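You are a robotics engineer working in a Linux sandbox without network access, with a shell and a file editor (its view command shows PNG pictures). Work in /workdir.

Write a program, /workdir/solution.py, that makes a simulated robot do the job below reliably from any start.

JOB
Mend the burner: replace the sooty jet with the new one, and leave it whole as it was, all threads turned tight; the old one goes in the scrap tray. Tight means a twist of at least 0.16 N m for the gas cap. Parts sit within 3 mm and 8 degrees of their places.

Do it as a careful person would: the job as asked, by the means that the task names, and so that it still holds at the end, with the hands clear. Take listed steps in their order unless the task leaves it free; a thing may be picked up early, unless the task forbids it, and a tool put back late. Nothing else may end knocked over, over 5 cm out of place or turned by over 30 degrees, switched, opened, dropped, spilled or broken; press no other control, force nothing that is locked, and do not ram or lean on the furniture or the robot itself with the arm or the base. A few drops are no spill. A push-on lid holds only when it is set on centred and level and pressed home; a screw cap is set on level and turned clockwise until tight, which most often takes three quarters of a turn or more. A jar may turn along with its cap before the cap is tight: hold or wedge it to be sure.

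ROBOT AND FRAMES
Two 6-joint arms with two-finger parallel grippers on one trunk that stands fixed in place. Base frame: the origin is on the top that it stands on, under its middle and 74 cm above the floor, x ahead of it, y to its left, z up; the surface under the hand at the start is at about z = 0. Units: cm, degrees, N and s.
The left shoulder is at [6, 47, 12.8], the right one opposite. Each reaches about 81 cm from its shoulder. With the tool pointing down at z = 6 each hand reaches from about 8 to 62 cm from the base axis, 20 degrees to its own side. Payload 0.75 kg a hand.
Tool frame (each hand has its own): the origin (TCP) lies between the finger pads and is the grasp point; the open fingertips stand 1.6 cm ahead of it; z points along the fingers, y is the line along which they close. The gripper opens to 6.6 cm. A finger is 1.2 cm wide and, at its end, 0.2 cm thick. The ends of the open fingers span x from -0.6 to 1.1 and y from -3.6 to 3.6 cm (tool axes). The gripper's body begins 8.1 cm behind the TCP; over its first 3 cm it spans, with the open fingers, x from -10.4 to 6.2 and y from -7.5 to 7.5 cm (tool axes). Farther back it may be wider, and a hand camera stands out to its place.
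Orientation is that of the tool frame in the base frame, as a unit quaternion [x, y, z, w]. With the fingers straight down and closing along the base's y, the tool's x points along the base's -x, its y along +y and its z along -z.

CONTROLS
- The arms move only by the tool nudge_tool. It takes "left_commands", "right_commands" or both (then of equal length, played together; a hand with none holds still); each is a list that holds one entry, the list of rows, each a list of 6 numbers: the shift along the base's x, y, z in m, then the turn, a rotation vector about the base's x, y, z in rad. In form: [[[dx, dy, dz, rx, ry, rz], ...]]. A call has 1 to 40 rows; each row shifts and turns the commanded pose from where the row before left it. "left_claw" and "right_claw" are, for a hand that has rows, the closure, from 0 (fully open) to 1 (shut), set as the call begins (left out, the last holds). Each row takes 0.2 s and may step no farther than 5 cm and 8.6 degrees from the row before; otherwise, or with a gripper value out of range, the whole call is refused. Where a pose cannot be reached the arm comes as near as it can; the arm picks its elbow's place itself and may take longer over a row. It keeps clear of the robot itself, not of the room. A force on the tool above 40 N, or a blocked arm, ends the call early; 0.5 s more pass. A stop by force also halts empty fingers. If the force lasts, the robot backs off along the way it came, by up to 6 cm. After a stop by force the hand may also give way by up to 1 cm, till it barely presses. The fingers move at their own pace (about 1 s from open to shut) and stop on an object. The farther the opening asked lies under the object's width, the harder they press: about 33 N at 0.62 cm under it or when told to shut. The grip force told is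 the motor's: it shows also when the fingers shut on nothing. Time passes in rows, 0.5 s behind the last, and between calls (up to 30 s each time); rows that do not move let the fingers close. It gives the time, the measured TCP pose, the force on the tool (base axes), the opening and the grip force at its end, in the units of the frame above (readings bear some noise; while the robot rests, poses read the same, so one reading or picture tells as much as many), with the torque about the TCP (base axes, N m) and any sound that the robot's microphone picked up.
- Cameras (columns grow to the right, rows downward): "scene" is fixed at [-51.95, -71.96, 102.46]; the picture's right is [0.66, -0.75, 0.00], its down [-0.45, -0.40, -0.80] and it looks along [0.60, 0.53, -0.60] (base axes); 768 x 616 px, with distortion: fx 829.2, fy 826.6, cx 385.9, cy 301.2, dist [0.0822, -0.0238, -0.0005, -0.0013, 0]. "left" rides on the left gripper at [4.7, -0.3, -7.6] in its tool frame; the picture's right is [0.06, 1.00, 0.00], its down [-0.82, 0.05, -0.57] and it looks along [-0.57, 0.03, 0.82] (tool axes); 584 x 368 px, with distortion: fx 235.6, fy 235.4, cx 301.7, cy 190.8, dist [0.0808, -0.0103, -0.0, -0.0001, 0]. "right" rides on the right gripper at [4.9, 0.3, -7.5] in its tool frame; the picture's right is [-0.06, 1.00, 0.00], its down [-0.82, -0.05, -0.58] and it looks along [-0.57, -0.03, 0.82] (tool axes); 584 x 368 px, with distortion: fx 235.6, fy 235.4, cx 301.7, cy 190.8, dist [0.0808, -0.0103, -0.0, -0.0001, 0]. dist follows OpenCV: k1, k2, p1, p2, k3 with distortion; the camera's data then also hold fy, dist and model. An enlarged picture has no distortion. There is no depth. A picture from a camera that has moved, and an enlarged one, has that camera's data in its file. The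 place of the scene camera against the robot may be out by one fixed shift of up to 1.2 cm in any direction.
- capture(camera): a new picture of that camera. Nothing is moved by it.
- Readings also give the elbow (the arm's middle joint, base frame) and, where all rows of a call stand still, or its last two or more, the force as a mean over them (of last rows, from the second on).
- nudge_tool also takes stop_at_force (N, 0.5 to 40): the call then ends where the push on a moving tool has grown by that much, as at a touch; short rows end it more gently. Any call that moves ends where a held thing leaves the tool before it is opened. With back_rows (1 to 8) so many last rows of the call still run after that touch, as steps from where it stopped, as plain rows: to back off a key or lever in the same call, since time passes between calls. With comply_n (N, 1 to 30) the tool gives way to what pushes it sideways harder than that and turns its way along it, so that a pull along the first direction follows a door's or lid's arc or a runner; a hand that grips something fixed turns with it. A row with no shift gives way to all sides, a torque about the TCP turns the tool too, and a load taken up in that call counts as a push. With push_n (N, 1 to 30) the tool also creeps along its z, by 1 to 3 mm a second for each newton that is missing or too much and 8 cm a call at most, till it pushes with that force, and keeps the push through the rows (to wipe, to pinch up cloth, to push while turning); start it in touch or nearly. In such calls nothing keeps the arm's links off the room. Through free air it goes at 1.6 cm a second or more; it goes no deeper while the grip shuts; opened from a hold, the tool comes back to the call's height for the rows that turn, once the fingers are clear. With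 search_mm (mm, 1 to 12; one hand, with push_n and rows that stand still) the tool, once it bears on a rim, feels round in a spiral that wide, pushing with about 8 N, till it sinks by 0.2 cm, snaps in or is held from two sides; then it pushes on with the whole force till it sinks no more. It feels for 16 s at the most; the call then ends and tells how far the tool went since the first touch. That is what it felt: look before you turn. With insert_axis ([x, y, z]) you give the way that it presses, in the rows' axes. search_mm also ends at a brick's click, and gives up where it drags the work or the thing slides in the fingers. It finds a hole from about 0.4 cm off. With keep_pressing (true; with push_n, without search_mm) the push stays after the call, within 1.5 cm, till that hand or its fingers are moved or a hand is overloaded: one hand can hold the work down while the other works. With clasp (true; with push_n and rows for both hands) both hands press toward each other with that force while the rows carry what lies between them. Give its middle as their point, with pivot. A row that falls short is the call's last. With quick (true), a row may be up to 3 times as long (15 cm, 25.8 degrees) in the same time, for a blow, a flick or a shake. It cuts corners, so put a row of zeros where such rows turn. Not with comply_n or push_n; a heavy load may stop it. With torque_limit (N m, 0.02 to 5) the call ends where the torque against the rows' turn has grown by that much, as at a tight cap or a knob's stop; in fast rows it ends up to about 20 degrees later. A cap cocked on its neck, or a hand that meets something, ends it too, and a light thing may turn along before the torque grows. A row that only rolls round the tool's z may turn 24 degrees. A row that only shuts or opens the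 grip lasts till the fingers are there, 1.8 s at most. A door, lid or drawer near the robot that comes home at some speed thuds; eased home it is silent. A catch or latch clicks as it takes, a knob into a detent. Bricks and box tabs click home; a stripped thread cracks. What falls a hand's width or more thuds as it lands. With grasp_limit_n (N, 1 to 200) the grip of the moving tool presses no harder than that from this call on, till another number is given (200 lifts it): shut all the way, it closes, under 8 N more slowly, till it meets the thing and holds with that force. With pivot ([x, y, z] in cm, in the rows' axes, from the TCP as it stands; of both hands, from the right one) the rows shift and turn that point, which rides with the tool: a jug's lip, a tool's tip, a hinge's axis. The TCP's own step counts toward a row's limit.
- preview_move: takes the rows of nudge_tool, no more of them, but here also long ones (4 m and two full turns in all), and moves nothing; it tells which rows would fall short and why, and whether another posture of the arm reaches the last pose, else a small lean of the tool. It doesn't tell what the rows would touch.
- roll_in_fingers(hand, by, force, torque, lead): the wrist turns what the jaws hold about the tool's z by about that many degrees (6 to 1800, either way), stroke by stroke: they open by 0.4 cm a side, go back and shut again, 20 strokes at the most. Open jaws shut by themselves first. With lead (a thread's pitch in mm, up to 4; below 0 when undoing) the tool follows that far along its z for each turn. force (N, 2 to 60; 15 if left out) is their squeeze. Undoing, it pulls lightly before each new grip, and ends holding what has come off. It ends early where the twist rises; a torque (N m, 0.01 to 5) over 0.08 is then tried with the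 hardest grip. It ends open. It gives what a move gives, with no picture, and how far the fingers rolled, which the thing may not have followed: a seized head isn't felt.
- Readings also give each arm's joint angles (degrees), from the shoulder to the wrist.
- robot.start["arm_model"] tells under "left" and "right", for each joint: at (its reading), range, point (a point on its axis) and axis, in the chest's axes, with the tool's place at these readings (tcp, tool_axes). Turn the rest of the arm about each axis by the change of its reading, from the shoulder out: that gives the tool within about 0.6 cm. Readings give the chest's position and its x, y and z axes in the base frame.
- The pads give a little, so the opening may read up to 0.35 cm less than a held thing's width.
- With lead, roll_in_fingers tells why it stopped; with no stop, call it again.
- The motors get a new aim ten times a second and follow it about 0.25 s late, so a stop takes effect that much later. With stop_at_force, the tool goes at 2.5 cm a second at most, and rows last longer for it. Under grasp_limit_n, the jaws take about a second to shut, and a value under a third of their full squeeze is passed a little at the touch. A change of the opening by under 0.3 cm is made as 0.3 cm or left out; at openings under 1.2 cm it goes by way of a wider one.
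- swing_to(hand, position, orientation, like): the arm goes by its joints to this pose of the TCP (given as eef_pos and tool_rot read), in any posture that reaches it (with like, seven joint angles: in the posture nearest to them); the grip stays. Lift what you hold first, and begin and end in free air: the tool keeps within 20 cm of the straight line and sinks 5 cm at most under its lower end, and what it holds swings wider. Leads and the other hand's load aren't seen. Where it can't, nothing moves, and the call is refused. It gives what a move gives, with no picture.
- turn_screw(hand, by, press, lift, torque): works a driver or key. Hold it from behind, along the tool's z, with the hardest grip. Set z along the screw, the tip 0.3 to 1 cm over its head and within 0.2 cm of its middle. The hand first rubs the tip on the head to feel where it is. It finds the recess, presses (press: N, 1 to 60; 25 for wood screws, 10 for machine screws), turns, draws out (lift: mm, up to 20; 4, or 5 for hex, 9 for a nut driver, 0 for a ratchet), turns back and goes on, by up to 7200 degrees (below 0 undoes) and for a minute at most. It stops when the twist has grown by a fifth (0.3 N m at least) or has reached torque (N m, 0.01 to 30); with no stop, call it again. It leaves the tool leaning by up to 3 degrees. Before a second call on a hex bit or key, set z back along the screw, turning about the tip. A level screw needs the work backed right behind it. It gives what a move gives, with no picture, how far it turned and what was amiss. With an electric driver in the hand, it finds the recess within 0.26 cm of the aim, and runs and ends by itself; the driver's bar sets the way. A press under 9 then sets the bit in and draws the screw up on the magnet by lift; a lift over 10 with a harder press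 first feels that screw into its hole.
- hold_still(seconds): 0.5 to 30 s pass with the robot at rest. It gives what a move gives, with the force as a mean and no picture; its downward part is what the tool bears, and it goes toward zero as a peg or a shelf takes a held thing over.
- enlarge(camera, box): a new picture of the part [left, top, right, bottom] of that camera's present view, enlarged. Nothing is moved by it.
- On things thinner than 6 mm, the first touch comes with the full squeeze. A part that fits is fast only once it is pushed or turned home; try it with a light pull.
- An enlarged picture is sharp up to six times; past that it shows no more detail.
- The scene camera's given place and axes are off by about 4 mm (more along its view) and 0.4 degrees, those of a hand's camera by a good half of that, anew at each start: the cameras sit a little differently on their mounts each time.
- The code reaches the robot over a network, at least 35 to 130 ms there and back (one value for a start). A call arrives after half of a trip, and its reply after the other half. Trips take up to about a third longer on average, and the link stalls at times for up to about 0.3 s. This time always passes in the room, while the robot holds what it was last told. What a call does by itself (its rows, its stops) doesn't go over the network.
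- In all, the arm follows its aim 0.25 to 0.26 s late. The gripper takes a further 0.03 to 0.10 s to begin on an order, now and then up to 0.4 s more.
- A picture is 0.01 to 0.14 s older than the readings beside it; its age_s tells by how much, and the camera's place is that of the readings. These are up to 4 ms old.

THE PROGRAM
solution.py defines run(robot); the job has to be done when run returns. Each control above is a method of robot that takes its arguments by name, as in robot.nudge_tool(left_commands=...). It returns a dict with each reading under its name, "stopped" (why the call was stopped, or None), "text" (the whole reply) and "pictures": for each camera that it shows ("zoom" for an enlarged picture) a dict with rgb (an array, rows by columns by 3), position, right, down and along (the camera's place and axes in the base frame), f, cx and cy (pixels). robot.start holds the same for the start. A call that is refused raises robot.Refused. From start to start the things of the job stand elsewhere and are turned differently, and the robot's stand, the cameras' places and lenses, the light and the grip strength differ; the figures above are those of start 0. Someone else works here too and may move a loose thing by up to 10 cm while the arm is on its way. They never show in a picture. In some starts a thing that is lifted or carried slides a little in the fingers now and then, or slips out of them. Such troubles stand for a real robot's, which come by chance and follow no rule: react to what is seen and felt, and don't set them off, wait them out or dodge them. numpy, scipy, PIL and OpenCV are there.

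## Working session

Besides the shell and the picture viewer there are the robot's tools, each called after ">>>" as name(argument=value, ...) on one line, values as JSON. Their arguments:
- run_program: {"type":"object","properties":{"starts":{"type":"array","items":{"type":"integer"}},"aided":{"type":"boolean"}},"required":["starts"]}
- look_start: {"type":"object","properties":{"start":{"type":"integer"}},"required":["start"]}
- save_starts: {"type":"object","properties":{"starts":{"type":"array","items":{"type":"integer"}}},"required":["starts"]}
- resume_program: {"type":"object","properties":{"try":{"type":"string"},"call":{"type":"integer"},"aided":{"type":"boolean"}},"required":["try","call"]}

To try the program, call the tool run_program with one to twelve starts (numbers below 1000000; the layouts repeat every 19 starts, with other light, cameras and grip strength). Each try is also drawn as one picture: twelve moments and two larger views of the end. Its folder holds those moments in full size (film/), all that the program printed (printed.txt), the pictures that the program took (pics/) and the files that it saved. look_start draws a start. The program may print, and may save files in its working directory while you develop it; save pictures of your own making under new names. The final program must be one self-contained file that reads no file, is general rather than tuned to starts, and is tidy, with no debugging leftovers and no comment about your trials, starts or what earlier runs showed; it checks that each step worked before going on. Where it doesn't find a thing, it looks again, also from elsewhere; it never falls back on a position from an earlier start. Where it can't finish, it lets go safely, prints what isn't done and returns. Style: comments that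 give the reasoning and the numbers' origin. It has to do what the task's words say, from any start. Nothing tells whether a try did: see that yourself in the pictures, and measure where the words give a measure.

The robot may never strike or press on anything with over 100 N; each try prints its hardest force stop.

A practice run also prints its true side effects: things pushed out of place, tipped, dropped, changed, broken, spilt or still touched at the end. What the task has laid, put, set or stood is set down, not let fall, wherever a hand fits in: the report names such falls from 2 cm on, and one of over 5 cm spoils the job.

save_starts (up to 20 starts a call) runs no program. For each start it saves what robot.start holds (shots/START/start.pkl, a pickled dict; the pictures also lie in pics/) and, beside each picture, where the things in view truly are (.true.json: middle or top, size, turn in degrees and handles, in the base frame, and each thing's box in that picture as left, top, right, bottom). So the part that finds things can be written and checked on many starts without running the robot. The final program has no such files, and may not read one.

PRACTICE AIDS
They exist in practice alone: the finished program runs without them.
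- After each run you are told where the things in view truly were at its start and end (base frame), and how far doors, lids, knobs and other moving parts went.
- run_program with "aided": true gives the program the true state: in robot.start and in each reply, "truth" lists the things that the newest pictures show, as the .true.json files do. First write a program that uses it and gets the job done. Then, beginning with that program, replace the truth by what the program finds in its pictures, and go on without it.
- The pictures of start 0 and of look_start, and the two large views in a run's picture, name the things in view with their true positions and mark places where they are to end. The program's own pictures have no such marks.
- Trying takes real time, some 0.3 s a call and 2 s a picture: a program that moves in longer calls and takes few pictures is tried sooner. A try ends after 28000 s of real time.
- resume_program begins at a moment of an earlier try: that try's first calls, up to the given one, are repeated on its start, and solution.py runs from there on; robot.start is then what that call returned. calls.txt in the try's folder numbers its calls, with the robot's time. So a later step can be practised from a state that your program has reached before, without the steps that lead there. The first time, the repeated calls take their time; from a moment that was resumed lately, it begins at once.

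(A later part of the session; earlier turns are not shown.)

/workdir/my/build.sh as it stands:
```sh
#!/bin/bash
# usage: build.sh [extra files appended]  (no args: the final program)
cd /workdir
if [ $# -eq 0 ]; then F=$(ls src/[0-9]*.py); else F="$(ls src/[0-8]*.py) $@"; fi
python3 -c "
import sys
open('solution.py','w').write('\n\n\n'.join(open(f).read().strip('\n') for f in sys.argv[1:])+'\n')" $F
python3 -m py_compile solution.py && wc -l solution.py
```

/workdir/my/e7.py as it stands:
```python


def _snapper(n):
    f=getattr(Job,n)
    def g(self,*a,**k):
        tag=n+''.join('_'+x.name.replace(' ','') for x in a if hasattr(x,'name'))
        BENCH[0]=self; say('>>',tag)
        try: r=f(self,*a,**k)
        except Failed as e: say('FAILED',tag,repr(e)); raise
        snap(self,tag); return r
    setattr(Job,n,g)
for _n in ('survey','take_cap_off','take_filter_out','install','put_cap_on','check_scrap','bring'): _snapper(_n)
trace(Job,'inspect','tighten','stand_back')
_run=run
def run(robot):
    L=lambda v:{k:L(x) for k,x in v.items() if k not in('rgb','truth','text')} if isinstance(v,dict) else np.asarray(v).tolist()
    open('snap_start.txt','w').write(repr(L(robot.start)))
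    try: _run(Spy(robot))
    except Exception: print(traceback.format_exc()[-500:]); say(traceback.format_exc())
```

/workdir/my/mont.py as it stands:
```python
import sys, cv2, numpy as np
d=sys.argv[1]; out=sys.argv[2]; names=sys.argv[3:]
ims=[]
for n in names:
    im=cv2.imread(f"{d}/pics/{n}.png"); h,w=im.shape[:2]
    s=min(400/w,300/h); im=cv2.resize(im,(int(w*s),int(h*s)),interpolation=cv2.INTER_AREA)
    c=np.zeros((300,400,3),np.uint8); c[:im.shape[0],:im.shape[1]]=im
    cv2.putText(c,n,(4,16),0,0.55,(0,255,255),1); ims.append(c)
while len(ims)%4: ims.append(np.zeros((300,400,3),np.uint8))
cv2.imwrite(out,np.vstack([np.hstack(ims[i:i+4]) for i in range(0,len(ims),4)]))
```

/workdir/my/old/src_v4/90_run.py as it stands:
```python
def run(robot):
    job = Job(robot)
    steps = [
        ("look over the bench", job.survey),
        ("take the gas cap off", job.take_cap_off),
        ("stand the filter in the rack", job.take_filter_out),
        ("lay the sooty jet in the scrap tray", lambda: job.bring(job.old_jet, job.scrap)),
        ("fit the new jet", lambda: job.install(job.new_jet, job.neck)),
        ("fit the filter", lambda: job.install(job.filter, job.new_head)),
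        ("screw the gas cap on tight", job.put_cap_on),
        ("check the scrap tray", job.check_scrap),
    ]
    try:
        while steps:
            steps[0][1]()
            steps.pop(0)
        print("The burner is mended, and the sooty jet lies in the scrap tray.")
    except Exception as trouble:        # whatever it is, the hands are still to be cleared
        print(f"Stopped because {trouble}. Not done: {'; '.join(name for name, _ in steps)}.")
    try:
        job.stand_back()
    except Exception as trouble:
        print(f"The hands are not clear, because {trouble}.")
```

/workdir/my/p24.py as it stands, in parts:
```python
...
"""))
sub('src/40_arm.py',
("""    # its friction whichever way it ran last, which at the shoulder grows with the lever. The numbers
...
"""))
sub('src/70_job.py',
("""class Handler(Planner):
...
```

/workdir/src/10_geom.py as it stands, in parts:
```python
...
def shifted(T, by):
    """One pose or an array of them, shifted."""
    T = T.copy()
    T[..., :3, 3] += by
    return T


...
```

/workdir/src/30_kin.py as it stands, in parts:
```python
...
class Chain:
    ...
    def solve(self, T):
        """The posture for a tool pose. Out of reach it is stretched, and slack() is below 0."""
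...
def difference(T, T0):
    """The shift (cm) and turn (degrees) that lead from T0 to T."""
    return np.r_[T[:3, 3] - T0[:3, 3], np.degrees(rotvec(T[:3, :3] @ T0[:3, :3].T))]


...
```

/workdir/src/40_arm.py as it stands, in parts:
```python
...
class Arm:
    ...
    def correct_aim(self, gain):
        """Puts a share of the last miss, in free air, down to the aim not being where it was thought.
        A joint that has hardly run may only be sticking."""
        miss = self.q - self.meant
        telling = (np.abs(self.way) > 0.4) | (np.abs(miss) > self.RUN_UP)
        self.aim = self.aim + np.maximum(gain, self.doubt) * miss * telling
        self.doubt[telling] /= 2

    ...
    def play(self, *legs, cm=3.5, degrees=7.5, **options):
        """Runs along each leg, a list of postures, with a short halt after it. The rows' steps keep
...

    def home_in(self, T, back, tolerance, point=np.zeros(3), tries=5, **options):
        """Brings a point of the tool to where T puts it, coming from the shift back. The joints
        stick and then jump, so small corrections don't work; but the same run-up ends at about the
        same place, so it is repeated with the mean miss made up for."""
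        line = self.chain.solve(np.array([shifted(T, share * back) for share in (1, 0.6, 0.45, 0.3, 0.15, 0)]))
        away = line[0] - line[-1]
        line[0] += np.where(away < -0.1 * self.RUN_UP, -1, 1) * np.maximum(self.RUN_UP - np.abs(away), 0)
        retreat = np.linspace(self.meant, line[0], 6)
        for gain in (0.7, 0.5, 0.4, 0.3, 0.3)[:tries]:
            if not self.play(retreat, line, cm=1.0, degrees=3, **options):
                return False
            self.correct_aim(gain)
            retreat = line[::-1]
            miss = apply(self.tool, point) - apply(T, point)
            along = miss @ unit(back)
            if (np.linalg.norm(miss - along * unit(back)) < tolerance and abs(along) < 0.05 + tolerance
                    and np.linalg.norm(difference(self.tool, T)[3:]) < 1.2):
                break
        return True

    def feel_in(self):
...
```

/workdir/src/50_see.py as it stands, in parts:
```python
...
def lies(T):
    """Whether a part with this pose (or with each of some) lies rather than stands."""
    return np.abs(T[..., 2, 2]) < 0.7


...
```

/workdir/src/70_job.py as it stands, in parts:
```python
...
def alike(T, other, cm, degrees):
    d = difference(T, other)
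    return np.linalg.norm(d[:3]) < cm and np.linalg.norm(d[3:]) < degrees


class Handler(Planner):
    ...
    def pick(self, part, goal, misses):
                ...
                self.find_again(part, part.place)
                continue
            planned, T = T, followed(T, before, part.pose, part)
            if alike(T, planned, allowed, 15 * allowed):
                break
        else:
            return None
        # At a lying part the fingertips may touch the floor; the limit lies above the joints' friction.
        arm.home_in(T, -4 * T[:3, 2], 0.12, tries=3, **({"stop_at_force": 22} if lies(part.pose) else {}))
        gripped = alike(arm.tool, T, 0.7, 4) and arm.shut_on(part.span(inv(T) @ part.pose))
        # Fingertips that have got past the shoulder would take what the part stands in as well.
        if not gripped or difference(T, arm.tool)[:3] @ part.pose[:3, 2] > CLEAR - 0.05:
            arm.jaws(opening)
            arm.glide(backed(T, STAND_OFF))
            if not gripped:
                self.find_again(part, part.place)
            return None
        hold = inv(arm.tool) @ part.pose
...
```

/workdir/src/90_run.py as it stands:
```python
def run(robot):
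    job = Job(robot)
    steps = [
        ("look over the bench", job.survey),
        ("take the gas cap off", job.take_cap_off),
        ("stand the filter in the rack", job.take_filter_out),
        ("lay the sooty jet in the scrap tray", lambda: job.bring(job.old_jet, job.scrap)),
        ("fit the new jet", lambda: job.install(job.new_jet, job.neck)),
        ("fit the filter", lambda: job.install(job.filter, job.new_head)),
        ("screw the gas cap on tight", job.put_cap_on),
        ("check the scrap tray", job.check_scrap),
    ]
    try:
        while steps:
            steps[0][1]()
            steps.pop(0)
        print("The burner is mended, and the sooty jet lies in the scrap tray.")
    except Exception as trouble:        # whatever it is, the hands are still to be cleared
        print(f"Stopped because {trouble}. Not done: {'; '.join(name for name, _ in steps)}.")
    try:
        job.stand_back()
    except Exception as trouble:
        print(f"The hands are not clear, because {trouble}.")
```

>>> run_program(starts=[504,507])

```text
start 504: the program ran to its end; ended at 548 s after 274 calls; force stops 0; side effects: none; picture: runs/039_start504/film.png
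truly, at the start (base frame, cm): new jet middle [38.5, 4.4, 0.6], turned -57.0 degrees; gas cap middle [27.0, 2.0, 15.8], turned -90.0 degrees; scrap tray top [27.0, 38.0, 0.4], turned -90.0 degrees; scrap tray middle [27.0, 38.0, 1.4], turned -90.0 degrees
truly, at the end (base frame, cm): gas cap middle [27.0, 2.0, 15.8], turned 86.0 degrees; sooty jet middle [26.9, 37.4, 1.0], turned -175.0 degrees; scrap tray top [27.0, 38.0, 0.4], turned -90.0 degrees; scrap tray middle [27.0, 38.0, 1.4], turned -90.0 degrees
The burner is mended, and the sooty jet lies in the scrap tray.

start 507: the program ran to its end; ended at 606 s after 299 calls; force stops 0; side effects: none; picture: runs/039_start507/film.png
truly, at the start (base frame, cm): new jet middle [15.6, -13.1, 0.6], turned 36.0 degrees; gas cap middle [22.0, -3.0, 15.8], turned -90.0 degrees; scrap tray top [22.0, 33.0, 0.4], turned -90.0 degrees; leaflet middle [49.3, -6.4, 13.3], turned -107.0 degrees; scrap tray middle [22.0, 33.0, 1.4], turned -90.0 degrees
truly, at the end (base frame, cm): gas cap middle [22.0, -3.0, 15.8], turned 58.0 degrees; sooty jet middle [22.0, 33.3, 1.0], turned -100.0 degrees; scrap tray top [22.0, 33.0, 0.4], turned -90.0 degrees; scrap tray middle [22.0, 33.0, 1.4], turned -90.0 degrees; ball valve lever middle [63.2, -57.0, 4.8], turned to 0.0 degrees (shut 90.0, open 0.0)
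truly, parts that move: ball valve lever turns from 90 (shut) to 0 (open) degrees: 0 at the start, 0 to 0 on the way, 0 at the end
The burner is mended, and the sooty jet lies in the scrap tray.
```

```bash
cd /workdir; my/build.sh; md5sum solution.py; python3 my/sum.py runs/039_*; grep -n "pick new jet" -A32 runs/039_start504/log.txt | cut -c1-220 | head -90
```

```text
1767 solution.py
b33dd3f8b860e603f0233a31e3488fd7  solution.py
===== runs/039_start504
  90.5 #54 SNAP survey
 219.3 #108   fit28 FILTER sup 0.70 at [ 26.8  -35.75   7.48] moved [-0.07 -0.05 -0.38]
 264.9 #132   grasp right slant -60 spread 1.40 lean 21 side 0 [ 50.  56.  42.  19.  78. -79.] 
 280.5 #138     nudge r 20 {'stop_at_force': 22} F [-14. -16.  -2.] Tz 0.08 op 3.01 STOP  2 : the force on the tool changed by as much as was asked; the commanded pose now lies on the row's 
 399.4 #197     nudge l 2 {'push_n': 6, 'search_mm': 3, } F [ 2. -3.  1.] Tz -0.03 op 3.08 STOP  2 : it sank and bears again, or is held from two sides the left tool went since the first tou
 400.8 #198     hold_ l 0 {'seconds': 0.8} F [ 2. -3.  2.] Tz -0.02 op 3.08 
 489.4 #229     nudge l 40 {'torque_limit': 0.1} F [ 4. -7.  3.] Tz -0.24 op 3.08 STOP  28 : the torque grew by the amount asked
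   tighten Tz 0.14 0.2 0.21 0.25 0.21 0.26 0.28 0.27 0.3 0.32 0.3 0.28 0.33 0.33 0.35 0.38 0.35 0.38 0.37 0.38 0.36 0.38 0.35 0.37 0.39 0.43
   cap yaw
 540.0 #268 > seek scrap tray
===== runs/039_start507
  47.3 #25   fit9 fingers sup 0.70 at [ 21.23 -24.77  29.26] moved [ 0.35  0.42 -1.6 ]
  87.2 #51 SNAP survey
 272.4 #133   grasp right slant -90 spread 1.40 lean 8 side 0 [  74.   11.  120.   -8.   44. -135.] 
 429.4 #204     nudge r 2 {'push_n': 6, 'search_mm': 3, } F [-3. -4. -2.] Tz -0.02 op 3.06 STOP  2 : it sank and bears again, or is held from two sides the right tool went since the first to
 430.7 #205     hold_ r 0 {'seconds': 0.8} F [-1. -3. -2.] Tz -0.01 op 3.06 
 529.8 #238     nudge r 40 {'torque_limit': 0.1} F [-2. -4.  0.] Tz -0.2 op 3.06 STOP  29 : the torque grew by the amount asked
   tighten Tz 0.02 0.08 0.13 0.16 0.14 0.21 0.17 0.14 0.19 0.17 0.21 0.19 0.24 0.27 0.24 0.24 0.24 0.26 0.3 0.29 0.32 0.33 0.32 0.3 0.34 0.33 0.37 0.36 0.36 0.35 0.32 0.35 0.34 0.35 0.34 0.36 0.39 0.4 0.41 0.47
   cap yaw
 594.9 #292 > seek scrap tray
217: 264.9 #132 > pick new jet
218- 264.9 #132   grasp right slant -60 spread 1.40 lean 21 side 0 [ 50.  56.  42.  19.  78. -79.] 
219- 264.9 #132 > park left
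220- 269.3 #133     nudge l 11  F [ -3.  -1. -10.] Tz 0.02 op 3.4 
221- 269.3 #133   travel miss [-0.19  0.08  0.24 -0.1  -0.39 -0.49]
222- 274.4 #134     nudge r 21  F [-16. -19.  -0.] Tz -0.04 op 3.4 
223- 274.4 #134   travel miss [-0.06  0.02 -0.15 -0.24 -0.05  0.08]
224- 275.6 #135     nudge r 2 {'right_claw': 0.55} F [-16. -18.  -0.] Tz -0.02 op 3.01 
225- 275.6 #136   fit37 NEW_JET sup 0.96 at [38.75  4.61  0.64] moved [ 0.06 -0.08  0.07] rot [ 0.  -0.4  0.2] z [ 0.55 -0.82  0.15] 0.4s
226- 279.4 #137     nudge r 10 {'stop_at_force': 22} F [3. 1. 7.] Tz 0.02 op 3.01 
227- 280.5 #138     nudge r 20 {'stop_at_force': 22} F [-14. -16.  -2.] Tz 0.08 op 3.01 STOP stopped in row 2 (right hand): the force on the tool changed by as much as was asked; the commanded pose now lies on the row's 
228- 280.5 #138   home_in 0.12 [-0.06 -0.01 -0.22] [-0.06  0.01  0.02] rot [0.  0.  0.1]
229- 281.9 #139     nudge r 2 {'right_claw': 1.0} F [ 9. 10.  4.] Tz -0.03 op 1.73 
230- 284.4 #140     nudge r 9  F [22. 25. -3.] Tz 0.01 op 1.73 
231- 284.4 #140   glide miss [ 0.   -0.04 -0.15 -0.19  0.11  0.09]
232- 286.0 #141     nudge r 5  F [ 1.  1. -9.] Tz 0.05 op 1.73 
233- 286.0 #141   glide miss [-0.04 -0.07 -0.49 -0.35  0.37  0.01]
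234- 286.0 #141 > put right
235- 292.9 #142     nudge r 31  F [2. 0. 6.] Tz 0.07 op 1.73 
236- 292.9 #142   travel miss [-0.07  0.04 -0.08  0.2  -0.03 -0.3 ]
237- 292.9 #143   fit38 BURNER sup 0.90 at [27.22  2.1  13.81] moved [ 0.04 -0.12 -0.07] rot [-0.  0. -0.] z [0. 0. 1.] 0.2s
238- 292.9 #144   fit39 NEW_JET sup 0.99 at [26.93  2.37 18.92] moved [-0.03  0.05  0.16] rot [-0.7  0.2 59.1] z [0.   0.01 1.  ] 0.3s
239- 292.9 #144 > insert right
240- 296.1 #145     nudge r 9  F [1. 1. 6.] Tz 0.05 op 1.73 
241- 299.5 #146     nudge r 14  F [0. 1. 5.] Tz 0.07 op 1.73 
242- 303.0 #147     nudge r 14  F [1. 1. 6.] Tz 0.06 op 1.73 
243- 306.4 #148     nudge r 14  F [ 1. -1.  4.] Tz -0.05 op 1.73 
244- 306.4 #148   home_in 0.08 [ 0.01 -0.09 -0.01] [ 0.02  0.08 -0.14] [ 0.09 -0.21 -0.04] [0.   0.01 0.08] rot [-0.  -0.2 -0. ]
245- 309.2 #149     nudge r 11  F [2. 0. 7.] Tz 0.05 op 1.73 
246- 309.2 #149   glide miss [ 0.15  0.04  0.21  0.18  0.1  -0.64]
247- 310.4 #150     nudge r 2 {'right_claw': 0.48} F [1. 1. 4.] Tz 0.06 op 3.44 
248- 312.7 #151     nudge r 8  F [ 8. 11. -2.] Tz -0.04 op 3.44 
249- 312.7 #151   glide miss [-0.04 -0.01 -0.07 -0.09 -0.23 -0.12]
```

```bash
cd /workdir; diff <(cut -d' ' -f1-4 runs/038_start504/calls.txt) <(cut -d' ' -f1-4 runs/039_start504/calls.txt) | head -20; sed -n 145,206p runs/038_start504/calls.txt | tr '\n' ';'; echo; sed -n 140,175p runs/039_start504/calls.txt | tr '\n' ';'
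```

```text
1c1
< 1 2.6 s nudge_tool
---
> 1 2.7 s nudge_tool
5,27c5,27
< 5 6.3 s nudge_tool
< 6 6.4 s capture
< 7 6.6 s enlarge
< 8 12.1 s nudge_tool
< 9 12.2 s capture
< 10 12.4 s enlarge
< 11 14.8 s nudge_tool
< 12 14.9 s enlarge
< 13 17.4 s nudge_tool
< 14 17.5 s enlarge
< 15 22.1 s nudge_tool
< 16 22.2 s enlarge
< 17 27.2 s nudge_tool
< 18 27.3 s enlarge
< 19 31.2 s nudge_tool
145 273.4 s enlarge;146 277.6 s nudge_tool;147 282.5 s nudge_tool;148 283.5 s nudge_tool;149 283.6 s enlarge;150 285.7 s nudge_tool;151 286.8 s nudge_tool;152 288.4 s nudge_tool;153 288.5 s capture;154 291.9 s nudge_tool;155 293.4 s nudge_tool;156 293.5 s capture;157 295.7 s nudge_tool;158 295.8 s enlarge;159 301.4 s nudge_tool;160 302.8 s nudge_tool;161 302.9 s enlarge;162 305.7 s nudge_tool;163 306.8 s nudge_tool;164 309.0 s nudge_tool;165 309.2 s capture;166 312.7 s nudge_tool;167 314.1 s nudge_tool;168 314.2 s capture;169 316.4 s nudge_tool;170 316.5 s enlarge;171 321.8 s nudge_tool;172 323.2 s nudge_tool;173 323.4 s enlarge;174 327.2 s nudge_tool;175 330.8 s nudge_tool;176 331.9 s nudge_tool;177 333.7 s nudge_tool;178 333.8 s capture;179 337.2 s nudge_tool;180 338.6 s nudge_tool;181 338.8 s capture;182 340.9 s nudge_tool;183 341.0 s enlarge;184 346.6 s nudge_tool;185 348.0 s nudge_tool;186 348.1 s enlarge;187 349.8 s nudge_tool;188 350.8 s nudge_tool;189 352.4 s nudge_tool;190 352.5 s capture;191 356.0 s nudge_tool;192 357.6 s nudge_tool;193 357.7 s capture;194 359.9 s nudge_tool;195 360.0 s enlarge;196 365.4 s nudge_tool;197 366.9 s nudge_tool;198 367.1 s enlarge;199 370.8 s nudge_tool;200 373.4 s nudge_tool;201 374.6 s nudge_tool;202 377.0 s nudge_tool;203 378.6 s nudge_tool;204 385.5 s nudge_tool;205 385.6 s enlarge;206 386.0 s enlarge;
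140 284.4 s nudge_tool;141 286.0 s nudge_tool;142 292.9 s nudge_tool;143 293.0 s enlarge;144 293.3 s enlarge;145 296.1 s nudge_tool;146 299.5 s nudge_tool;147 303.0 s nudge_tool;148 306.4 s nudge_tool;149 309.2 s nudge_tool;150 310.4 s nudge_tool;151 312.7 s nudge_tool;152 312.8 s enlarge;153 313.2 s enlarge;154 315.5 s nudge_tool;155 315.6 s enlarge;156 316.1 s enlarge;157 322.0 s nudge_tool;158 323.0 s nudge_tool;159 323.1 s enlarge;160 323.4 s enlarge;161 326.4 s nudge_tool;162 327.8 s nudge_tool;163 329.8 s nudge_tool;164 331.7 s nudge_tool;165 335.9 s nudge_tool;166 336.1 s enlarge;167 336.4 s enlarge;168 337.0 s enlarge;169 339.8 s nudge_tool;170 341.4 s nudge_tool;171 342.7 s nudge_tool;172 344.7 s nudge_tool;173 344.8 s enlarge;174 345.2 s enlarge;175 345.6 s enlarge;
```

```bash
cd /workdir; for d in runs/03[0-9]_*; do [ -f $d/log.txt ] && echo $d total $(grep -c "stop_at_force': 22" $d/log.txt) stops $(grep "stop_at_force': 22" $d/log.txt | grep -c STOP); done | grep -v "total 0"; grep -h -A1 "stop_at_force': 22.*STOP" runs/03[0-9]_*/log.txt | cut -c1-170 | head -80
```

```text
runs/035_start65 total 1 stops 1
runs/037_start63 total 3 stops 1
runs/039_start504 total 2 stops 1
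runs/039_start507 total 1 stops 0
 355.1 #149     nudge r 10 {'stop_at_force': 22} F [-0. -4. -0.] Tz 0.07 op 2.39 STOP stopped in row 10 (right hand): the force on the tool changed by as much as was aske
 355.1 #149   home_in 0.12 [-0.19 -0.26  0.07] rot [-0.3  0.1 -0.1]
--
 288.6 #124     nudge r 16 {'stop_at_force': 22} F [-1.  1. -1.] Tz 0.09 op 2.26 STOP stopped in row 16 (right hand): the force on the tool changed by as much as was aske
 288.6 #124   home_in 0.12 [ 0.08 -0.08  0.23] [ 0.04 -0.13  0.22] rot [-0.1 -0.1  0.1]
--
 280.5 #138     nudge r 20 {'stop_at_force': 22} F [-14. -16.  -2.] Tz 0.08 op 3.01 STOP stopped in row 2 (right hand): the force on the tool changed by as much as was as
 280.5 #138   home_in 0.12 [-0.06 -0.01 -0.22] [-0.06  0.01  0.02] rot [0.  0.  0.1]
```

```bash
cd /workdir; cat > my/pat.py <<'E'
import sys,re,glob
for d in sorted(glob.glob('runs/038_*')):
    L=[l.split() for l in open(d+'/calls.txt')]
    s=''.join({'nudge_tool':'n','capture':'c','enlarge':'e','hold_still':'h'}.get(l[3],'?') for l in L)
    print(d,len(s),L[-1][1]); print('  ',s[60:])
E
python3 my/pat.py; cat my/e8.py
```

```text
runs/038_start500 282 527.9
   nennnnnnnnnnnnnnnnnnnnnnnnneennnnnennnnennneeennnnneennnnnnneennneennnnneennnnennnennnnneennnneeneenneennnnneeennnnnneeeneeennnennnnneennnnneeneennennnnnnnnnnnnnnnnnnnnnneennennnnnnnnnnnnnnnnnnnnnnnnnnnnnnnnnnnnnnnnncnceen
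runs/038_start501 277 571.7
   nnnnnnnnnnnnnnnnnnnneennnnnnennnnenneeennnnnneennnneennneennnnneennnnennnennnnneennnnneeneenneennnnneeennnennhnneeeneeennennnnneennnnnenhnneeneennennnnnnnnnnnnnnnnnnnnnnneennennnnnnnnnnnnnnnnnnnnnnnnnnnnnnnnnnncnnceen
runs/038_start502 275 563.1
   nnnnnnnnnnnnnnnnnneennnnnnnennnnennneeennnnneennnneennneennnnneennnnennnennnnnnneennnneeneenneennnnnnneeennnennhnneeeneeennnennnnnnneennnnnnenneeneennennnnnnnnnnnnnnnnnnnnnnneennennnnnnnnnnnnnnnnnnnnnnnnnnnnnncnceen
runs/038_start503 296 573.5
   nnnnnnnnnnnnnnnnnnneennnnnennnnenneeennnnnneennnneennneennnnneennnnennnennnnneennnneeneenneennnnneeennnnennhnneeeneeennennnnnhcnncnenneennnnnneennnnnenhnneeneennnennnnnnnnnnnnnnnnnnnnnneennennnnnnnnnnnnnnnnnnnnnnnnnnnnnnnnnnnnnnncnnceen
runs/038_start504 332 624.8
   cncnecncennennnnnnnnnnnnnnnnnnnnnnnneennnnnennnnennneeennnnneennnneennneennnnneennnnennnennncnncnennennncnncnennennnncnncnennennncnncnennennnnnneennnneeneenneennnnneeennnnnneeeneeennnennnnneennnenneeneennennnnnnnnnnnnnnnnnnnnnnneennennnnnnnnnnnnnnnnnnnnnnnnnnnnnnnnncnceen
runs/038_start505 272 539.8
   nnnnnnnnnnnnnnnnnnnnnneennnnnennnnennneeennnnneennnneennneennnnneennnnennennnnneennnneeneennneennnnneeennennhnneeeneeennnennnnneennnnenhnneeneennennnnnnnnnnnnnnnnnnnnnnneennennnnnnnnnnnnnnnnnnnnnnnnnnnnnnnncnceen
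runs/038_start506 261 548.2
   nnnnnnnnnnnnnnnnnnnnnneennnnnennnnenneeennnnnneennnnneennneennnnneennnnennnennnnnneennnneeneenneennnnneeennnnnneeeneeennennnnnneennnnnnenhnneeneennennnnnnnnnnnnnnnnnnnnnneennennnnnnnnnnnnnnnnnnncnnceen
runs/038_start507 299 616.7
   nnnnnnnnnnnnnnnnnnnnnnneennnnnennnnenneeennnnneennnnnnenneennneennnnneennnnennnennnnnneennnneeneenneennnnneeennnennhnneeeneeennennnnnneennnnenhnneeneennennnnnnnnnnnnnnnnnnnnnnnnnneennennnnnnnnnnnnnnnnnnnnnnnnnnnnnnnnnnnnnnnnnnnnnnnncnnceen
runs/038_start508 290 571.7
   nnnnnnnnnnnnnnnnneennnnnnnennnnenneeennnnneennnnnnnneennneennnnneennnnennnennnnnneeneennnneeneenneennnnneeennnnneeeneeennennnnnneennnnnenhnneeneennennnnnnnnnnnnnnnnnnnnnnnnnneennennnnnnnnnnnnnnnnnnnnnnnnnnnnnnnnnnnnnnnnnnnncnnceen
runs/038_start509 292 579.4
   nennnnnnnnnnnnnnnnnnnnnnnneennnnhnneenneennnnnennnnenneeennnnnneennnnnnnneennneennnnnnneennnnennnennnnnneennnneeneenneennnnneeennnneeeneeennennnnneennnnnnenhnneeneennennnnnnnnnnnnnnnnnnnnnnneennennnnnnnnnnnnnnnnnnnnnnnnnnnnnncnnceen
runs/038_start510 284 542.6
   nnnnnnnnnnnnnnnnnneennnnnennnnenneeennnnnneennnneennneennnnneennnnennnennnnneennnneeneenneennnnneeennnneeeneeennennnnneennnnenhnneeneennennnnnnnnnnnnnnnnnnnnnneennennnnnnnnnnnnnnnnnnnnnnnnnnnnnnnnnnnnnnnnnnnnnnnnnnnnncnnceen
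runs/038_start511 272 536.6
   nnnnnnnnnnnnnnnnnnnnnnneennnnnennnnenneeennnnnneennnnnneennneennnnnneennnnennnennnnneennenneeneenneennnnneeennnneeeneeennennnnneennnenhnneeneennennnnnnnnnnnnnnnnnnnnnneennennnnnnnnnnnnnnnnnnnnnnnnnnnnnnnnncnnceen


# deliberate drops, one in each bring
DROP=dict(armed=False,rng=None,n=0)
WHICH=range(6)
_bring=Job.bring
def bring(self,part,goal):
    if DROP['rng'] is None: DROP['rng']=np.random.default_rng(int(abs(self.robot.start['left_eef_pos'][0]*1000+self.robot.start['right_eef_pos'][2]*77777)))
    DROP['armed']=DROP['n'] in WHICH; DROP['n']+=1
    return _bring(self,part,goal)
Job.bring=bring
_put=Handler.put
def put(self,arm,place):
    DROP['go']=DROP['armed']; DROP['armed']=False
    return _put(self,arm,place)
Handler.put=put
_send=Arm.send
def send(self,steps,**o):
    if DROP.get('go') and self.load and len(steps)>3:
        DROP['go']=False; k=int(min(DROP['rng'].integers(3,9),len(steps)-1)); _send(self,steps[:k],**o); say('DROP',self.load.name,self.load.middle)
        z=[[[0]*6]*2]; c=f'{self.side}_claw'; m=f'{self.side}_commands'
        self.robot.nudge_tool(**{m:z,c:float(1-(self.opening+1)/6.6)}); self.robot.nudge_tool(**{m:z,c:1.0})
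        self.note(self.robot.hold_still(seconds=.5)); self.forget_aim()
        return _send(self,[np.zeros(6)])
    return _send(self,steps,**o)
Arm.send=send
```

```bash
cd /workdir; cp -r src my/old/src_v5; python3 - <<'E'
p='src/40_arm.py'; s=open(p).read()
old=s[s.index("    def home_in("):s.index("            self.correct_aim(gain)\n            retreat = line[::-1]")]
new='''    def home_in(self, T, back, tolerance, point=np.zeros(3), tries=5, touch=None):
        """Brings a point of the tool to where T puts it, coming from the shift back. The joints
        stick and then jump, so small corrections don't work; but the same run-up ends at about the
        same place, so it is repeated with the mean miss made up for. A push of touch (N) ends it,
        but only over the last half: before that the joints' friction turns round, which reads alike."""
        line = self.chain.solve(np.array([shifted(T, share * back) for share in (1, 0.6, 0.45, 0.3, 0.15, 0)]))
        away = line[0] - line[-1]
        line[0] += np.where(away < -0.1 * self.RUN_UP, -1, 1) * np.maximum(self.RUN_UP - np.abs(away), 0)
        retreat = np.linspace(self.meant, line[0], 6)
        for gain in (0.7, 0.5, 0.4, 0.3, 0.3)[:tries]:
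            if not self.play(retreat, line[:3] if touch else line, cm=1.0, degrees=3):
                return
            if touch and not self.play(line[3:], cm=1.0, degrees=3, stop_at_force=touch):
                return
'''
s=s.replace(old,new)
old2='''                    and np.linalg.norm(difference(self.tool, T)[3:]) < 1.2):
                break
        return True
'''
assert old2 in s
s=s.replace(old2,'''                    and np.linalg.norm(difference(self.tool, T)[3:]) < 1.2):
                return
''')
open(p,'w').write(s)
p='src/70_job.py'; s=open(p).read()
old='''        arm.home_in(T, -4 * T[:3, 2], 0.12, tries=3, **({"stop_at_force": 22} if lies(part.pose) else {}))
'''
assert old in s
s=s.replace(old,'''        arm.home_in(T, -4 * T[:3, 2], 0.12, tries=3, touch=22 if lies(part.pose) else None)
''')
open(p,'w').write(s)
E
grep -n "home_in(" src/*.py; ls runs/038_start503/pics | grep png | tr '\n' ' '
```

```text
src/40_arm.py:122:    def home_in(self, T, back, tolerance, point=np.zeros(3), tries=5, touch=None):
src/70_job.py:114:        arm.home_in(T, -4 * T[:3, 2], 0.12, tries=3, touch=22 if lies(part.pose) else None)
src/70_job.py:145:        arm.home_in(shifted(T, (depth + 0.35) * Z), 1.5 * Z, 0.08, arm.hold[:3, 3])
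src/70_job.py:179:                arm.home_in(shifted(T, 0.8 * Z), 1.5 * Z, 0.3)
src/80_cap.py:34:        arm.home_in(grasp(), 3 * Z, 0.08)
000_left.png 000_right.png 000_scene.png 004_scene.png 005_scene.png 007_left.png 008_zoom.png 011_left.png 014_left.png 015_zoom.png 017_zoom.png 020_zoom.png 022_zoom.png 025_zoom.png 028_zoom.png 030_left.png 034_zoom.png 037_zoom.png 039_zoom.png 042_zoom.png 044_zoom.png 047_right.png 048_scene.png 050_right.png 051_zoom.png 052_scene.png 054_right.png 056_zoom.png 057_scene.png 061_left.png 062_zoom.png 067_zoom.png 100_zoom.png 101_zoom.png 108_zoom.png 114_zoom.png 117_zoom.png 118_zoom.png 119_zoom.png 128_zoom.png 129_zoom.png 134_zoom.png 135_zoom.png 140_zoom.png 141_zoom.png 148_zoom.png 149_zoom.png 155_zoom.png 159_zoom.png 166_zoom.png 167_zoom.png 173_zoom.png 174_zoom.png 176_zoom.png 177_zoom.png 180_zoom.png 181_zoom.png 188_zoom.png 189_zoom.png 190_zoom.png 196_zoom.png 203_zoom.png 204_zoom.png 205_zoom.png 207_zoom.png 208_zoom.png 209_zoom.png 212_zoom.png 220_scene.png 223_right.png 225_zoom.png 228_zoom.png 229_zoom.png 237_zoom.png 238_zoom.png 245_zoom.png 251_zoom.png 252_zoom.png 254_zoom.png 255_zoom.png 259_zoom.png 285_zoom.png 286_zoom.png 289_zoom.png 331_scene.png 334_left.png 335_zoom.png 336_zoom.png 
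```

View /workdir/runs/038_start503/film.png

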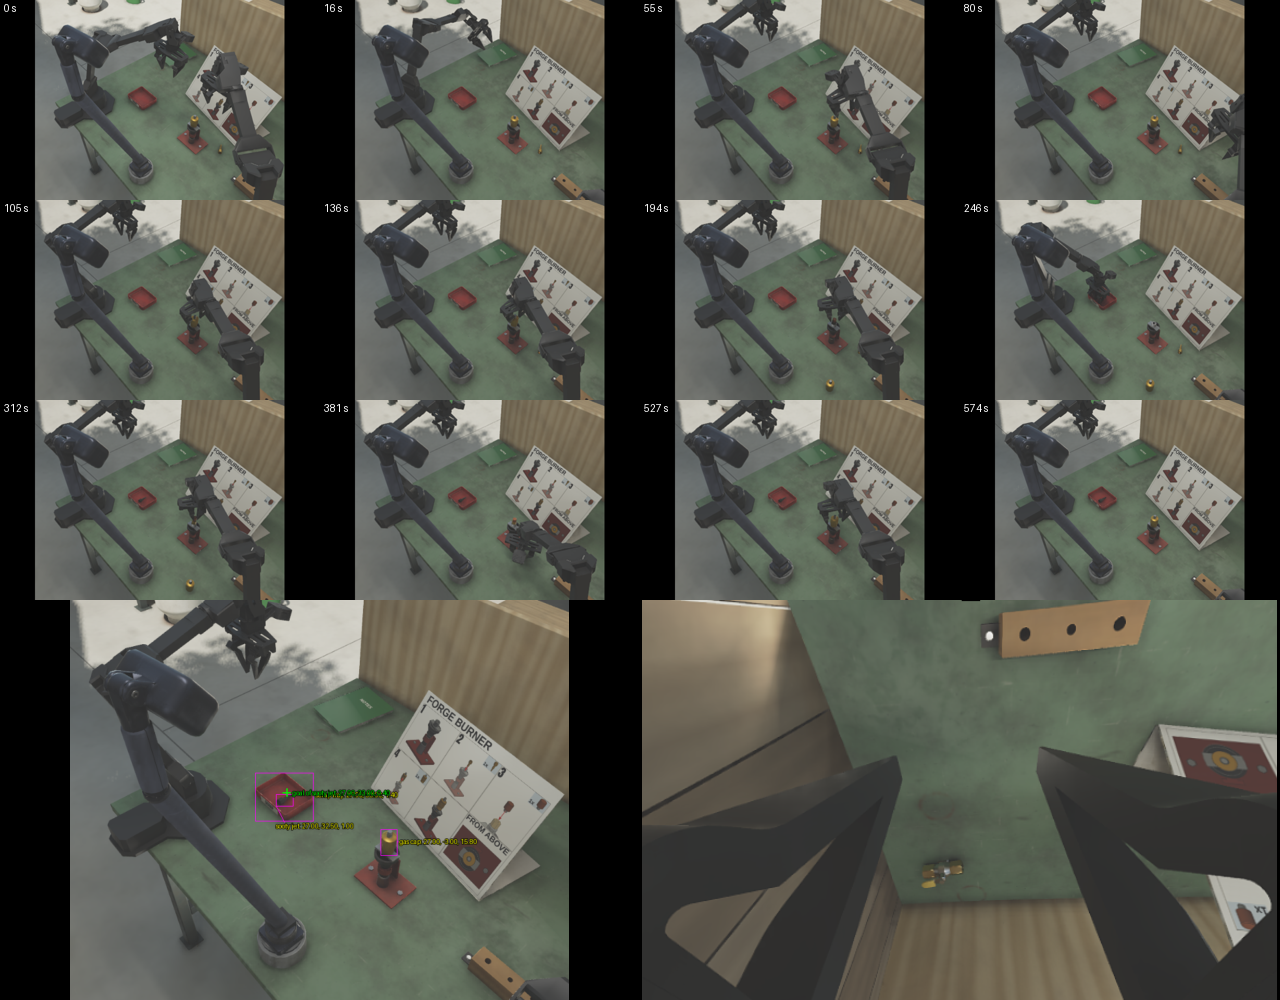

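```bash
cd /workdir; python3 my/mont.py runs/038_start503 my/m503.png 209_zoom 212_zoom 220_scene 223_right 225_zoom 228_zoom 229_zoom 237_zoom;  my/build.sh my/dbg.py src/90_run.py my/e7.py
```

```text
1880 solution.py
```

View /workdir/my/m503.png

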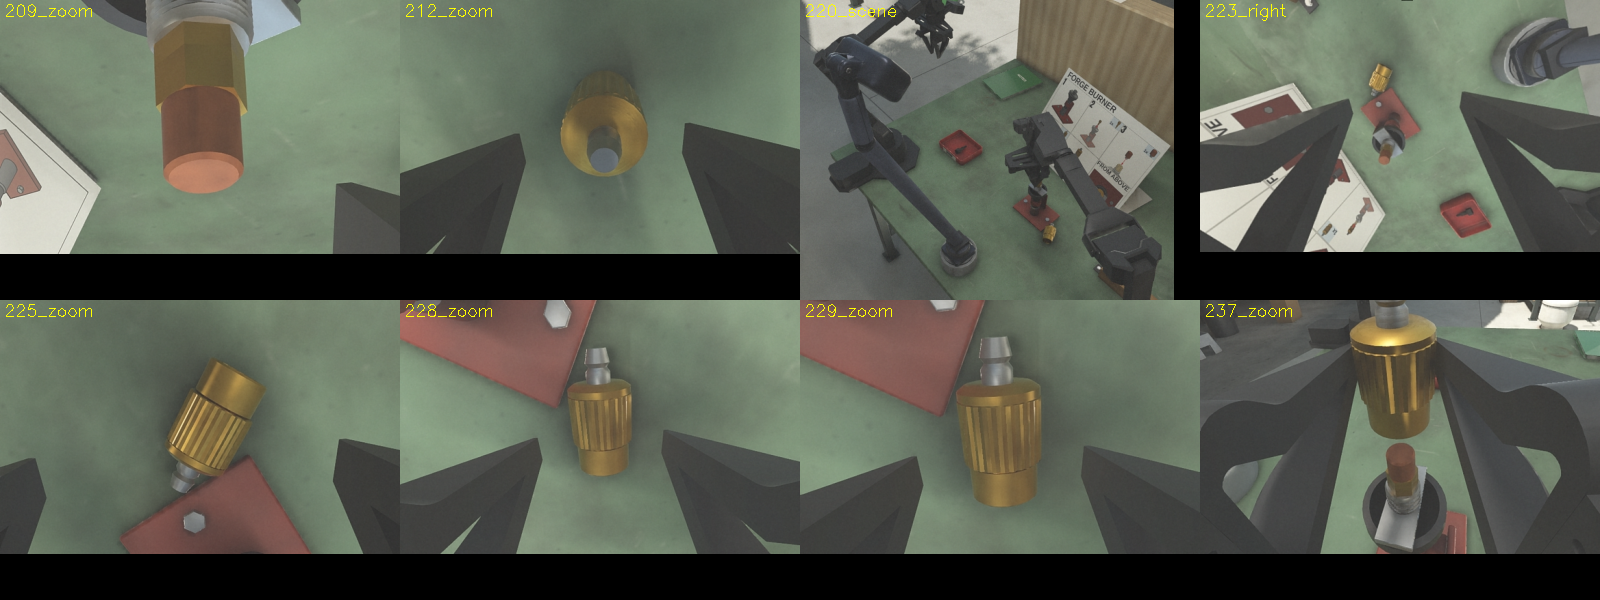

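>>> run_program(starts=[504,512,513,514,515,516,517,518,523,542])

```text
start 504: the program ran to its end; ended at 545 s after 287 calls; force stops 0; side effects: none; picture: runs/040_start504/film.png
truly, at the start (base frame, cm): new jet middle [38.5, 4.4, 0.6], turned -57.0 degrees; gas cap middle [27.0, 2.0, 15.8], turned -90.0 degrees; scrap tray top [27.0, 38.0, 0.4], turned -90.0 degrees; scrap tray middle [27.0, 38.0, 1.4], turned -90.0 degrees
truly, at the end (base frame, cm): gas cap middle [27.0, 2.0, 15.8], turned 73.0 degrees; sooty jet middle [27.0, 38.3, 1.0], turned -99.0 degrees; scrap tray top [27.0, 38.0, 0.4], turned -90.0 degrees; scrap tray middle [27.0, 38.0, 1.4], turned -90.0 degrees
The burner is mended, and the sooty jet lies in the scrap tray.

start 512: the program ran to its end; ended at 571 s after 286 calls; force stops 0; side effects: none; picture: runs/040_start512/film.png
truly, at the start (base frame, cm): new jet middle [11.6, -27.2, 0.6], turned -87.0 degrees; gas cap middle [22.0, 2.0, 15.8], turned -90.0 degrees; scrap tray top [22.0, 38.0, 0.4], turned -90.0 degrees; scrap tray middle [22.0, 38.0, 1.4], turned -90.0 degrees; leaflet middle [50.0, -0.2, 13.3], turned -76.0 degrees; ball valve lever middle [63.2, -52.0, 4.8], turned to 0.0 degrees (shut 90.0, open 0.0)
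truly, at the end (base frame, cm): gas cap middle [22.0, 2.0, 15.8], turned 77.0 degrees; sooty jet middle [21.7, 37.9, 1.0], turned -9.0 degrees; scrap tray top [22.0, 38.0, 0.4], turned -90.0 degrees; scrap tray middle [22.0, 38.0, 1.4], turned -90.0 degrees; ball valve lever middle [63.2, -52.0, 4.8], turned to 0.0 degrees (shut 90.0, open 0.0)
truly, parts that move: ball valve lever turns from 90 (shut) to 0 (open) degrees: 0 at the start, 0 to 0 on the way, 0 at the end
The burner is mended, and the sooty jet lies in the scrap tray.

start 513: the program ran to its end; ended at 605 s after 287 calls; force stops 0; side effects: none; picture: runs/040_start513/film.png
truly, at the start (base frame, cm): new jet middle [24.2, -4.5, 1.0], turned 98.0 degrees; gas cap middle [27.0, 2.0, 15.8], turned -90.0 degrees; scrap tray top [27.0, 38.0, 0.4], turned -90.0 degrees; leaflet middle [52.1, 1.7, 13.3], turned -92.0 degrees; scrap tray middle [27.0, 38.0, 1.4], turned -90.0 degrees
truly, at the end (base frame, cm): gas cap middle [27.0, 2.0, 15.8], turned 16.0 degrees; sooty jet middle [26.9, 37.5, 1.0], turned -176.0 degrees; scrap tray top [27.0, 38.0, 0.4], turned -90.0 degrees; scrap tray middle [27.0, 38.0, 1.4], turned -90.0 degrees
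truly, parts that move: ball valve lever turns from 90 (shut) to 0 (open) degrees: 0 at the start, 0 to 0 on the way, 0 at the end
The burner is mended, and the sooty jet lies in the scrap tray.

start 514: the program ran to its end; ended at 617 s after 330 calls; force stops 0; side effects: none; picture: runs/040_start514/film.png
truly, at the start (base frame, cm): new jet middle [44.5, -18.5, 0.6], turned -82.0 degrees; gas cap middle [27.0, 2.0, 15.8], turned -90.0 degrees; scrap tray top [27.0, 38.0, 0.4], turned -90.0 degrees; scrap tray middle [27.0, 38.0, 1.4], turned -90.0 degrees; leaflet middle [63.1, 10.3, 13.3], turned -96.0 degrees
truly, at the end (base frame, cm): gas cap middle [27.0, 2.0, 15.8], turned 15.0 degrees; sooty jet middle [26.9, 38.4, 1.0], turned -100.0 degrees; scrap tray top [27.0, 38.0, 0.4], turned -90.0 degrees; scrap tray middle [27.0, 38.0, 1.4], turned -90.0 degrees
truly, parts that move: ball valve lever turns from 90 (shut) to 0 (open) degrees: 0 at the start, 0 to 0 on the way, 0 at the end
The burner is mended, and the sooty jet lies in the scrap tray.

start 515: the program ran to its end; ended at 689 s after 363 calls; force stops 0; side effects: none; picture: runs/040_start515/film.png
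truly, at the start (base frame, cm): new jet middle [25.0, -37.4, 0.6], turned 81.0 degrees; gas cap middle [22.0, -8.0, 15.8], turned -90.0 degrees; scrap tray top [22.0, 28.0, 0.4], turned -90.0 degrees; scrap tray middle [22.0, 28.0, 1.4], turned -90.0 degrees
truly, at the end (base frame, cm): gas cap middle [22.0, -8.0, 15.8], turned -125.0 degrees; sooty jet middle [22.4, 27.9, 1.0], turned 169.0 degrees; scrap tray top [22.0, 28.0, 0.4], turned -90.0 degrees; scrap tray middle [22.0, 28.0, 1.4], turned -90.0 degrees
truly, parts that move: ball valve lever turns from 90 (shut) to 0 (open) degrees: 0 at the start, 0 to 0 on the way, 0 at the end
The burner is mended, and the sooty jet lies in the scrap tray.

start 516: the program ran to its end; ended at 578 s after 292 calls; force stops 0; side effects: none; picture: runs/040_start516/film.png
truly, at the start (base frame, cm): new jet middle [16.7, -12.5, 0.6], turned 83.0 degrees; gas cap middle [22.0, 2.0, 15.8], turned -90.0 degrees; scrap tray top [22.0, 38.0, 0.4], turned -90.0 degrees; scrap tray middle [22.0, 38.0, 1.4], turned -90.0 degrees; ball valve lever middle [63.2, -52.0, 4.8], turned to 0.0 degrees (shut 90.0, open 0.0)
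truly, at the end (base frame, cm): gas cap middle [22.0, 2.0, 15.8], turned 68.0 degrees; sooty jet middle [21.4, 38.0, 1.0], turned 96.0 degrees; scrap tray top [22.0, 38.0, 0.4], turned -90.0 degrees; scrap tray middle [22.0, 38.0, 1.4], turned -90.0 degrees; ball valve lever middle [63.2, -52.0, 4.8], turned to 0.0 degrees (shut 90.0, open 0.0)
truly, parts that move: ball valve lever turns from 90 (shut) to 0 (open) degrees: 0 at the start, 0 to 0 on the way, 0 at the end
The burner is mended, and the sooty jet lies in the scrap tray.

start 517: the program ran to its end; ended at 588 s after 285 calls; force stops 0; side effects: none; picture: runs/040_start517/film.png
truly, at the start (base frame, cm): new jet middle [27.9, -34.2, 0.6], turned 101.0 degrees; gas cap middle [22.0, -13.0, 15.8], turned -90.0 degrees; scrap tray top [22.0, 23.0, 0.4], turned -90.0 degrees; leaflet middle [57.2, -23.5, 13.3], turned -81.0 degrees; scrap tray middle [22.0, 23.0, 1.4], turned -90.0 degrees
truly, at the end (base frame, cm): gas cap middle [22.0, -13.0, 15.8], turned 55.0 degrees; sooty jet middle [22.2, 23.1, 1.0], turned 170.0 degrees; scrap tray top [22.0, 23.0, 0.4], turned -90.0 degrees; scrap tray middle [22.0, 23.0, 1.4], turned -90.0 degrees; leaflet middle [57.2, -23.5, 13.3], turned -81.0 degrees
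truly, parts that move: ball valve lever turns from 90 (shut) to 0 (open) degrees: 0 at the start, 0 to 0 on the way, 0 at the end
The burner is mended, and the sooty jet lies in the scrap tray.

start 518: the program ran to its end; ended at 548 s after 283 calls; force stops 0; side effects: none; picture: runs/040_start518/film.png
truly, at the start (base frame, cm): new jet middle [20.7, -24.9, 0.6], turned 25.0 degrees; gas cap middle [22.0, -13.0, 15.8], turned -90.0 degrees; scrap tray top [22.0, 23.0, 0.4], turned -90.0 degrees; scrap tray middle [22.0, 23.0, 1.4], turned -90.0 degrees; leaflet middle [60.4, -12.5, 13.3], turned -94.0 degrees
truly, at the end (base frame, cm): gas cap middle [22.0, -13.0, 15.8], turned 58.0 degrees; sooty jet middle [22.4, 23.0, 1.0], turned 172.0 degrees; scrap tray top [22.0, 23.0, 0.4], turned -90.0 degrees; scrap tray middle [22.0, 23.0, 1.4], turned -90.0 degrees
truly, parts that move: ball valve lever turns from 90 (shut) to 0 (open) degrees: 0 at the start, 0 to 0 on the way, 0 at the end
The burner is mended, and the sooty jet lies in the scrap tray.

start 523: the program ran to its end; ended at 608 s after 317 calls; force stops 0; side effects: none; picture: runs/040_start523/film.png
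truly, at the start (base frame, cm): new jet middle [38.5, 4.4, 0.6], turned -57.0 degrees; gas cap middle [27.0, 2.0, 15.8], turned -90.0 degrees; scrap tray top [27.0, 38.0, 0.4], turned -90.0 degrees; scrap tray middle [27.0, 38.0, 1.4], turned -90.0 degrees
truly, at the end (base frame, cm): gas cap middle [27.0, 2.0, 15.8], turned 72.0 degrees; sooty jet middle [26.9, 37.6, 1.0], turned -174.0 degrees; scrap tray top [27.0, 38.0, 0.4], turned -90.0 degrees; scrap tray middle [27.0, 38.0, 1.4], turned -90.0 degrees
The burner is mended, and the sooty jet lies in the scrap tray.

start 542: the program ran to its end; ended at 589 s after 291 calls; force stops 0; side effects: none; picture: runs/040_start542/film.png
truly, at the start (base frame, cm): new jet middle [38.5, 4.4, 0.6], turned -57.0 degrees; gas cap middle [27.0, 2.0, 15.8], turned -90.0 degrees; scrap tray top [27.0, 38.0, 0.4], turned -90.0 degrees; scrap tray middle [27.0, 38.0, 1.4], turned -90.0 degrees
truly, at the end (base frame, cm): gas cap middle [27.0, 2.0, 15.8], turned 83.0 degrees; sooty jet middle [27.1, 38.4, 1.0], turned -101.0 degrees; scrap tray top [27.0, 38.0, 0.4], turned -90.0 degrees; scrap tray middle [27.0, 38.0, 1.4], turned -90.0 degrees
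The burner is mended, and the sooty jet lies in the scrap tray.
```

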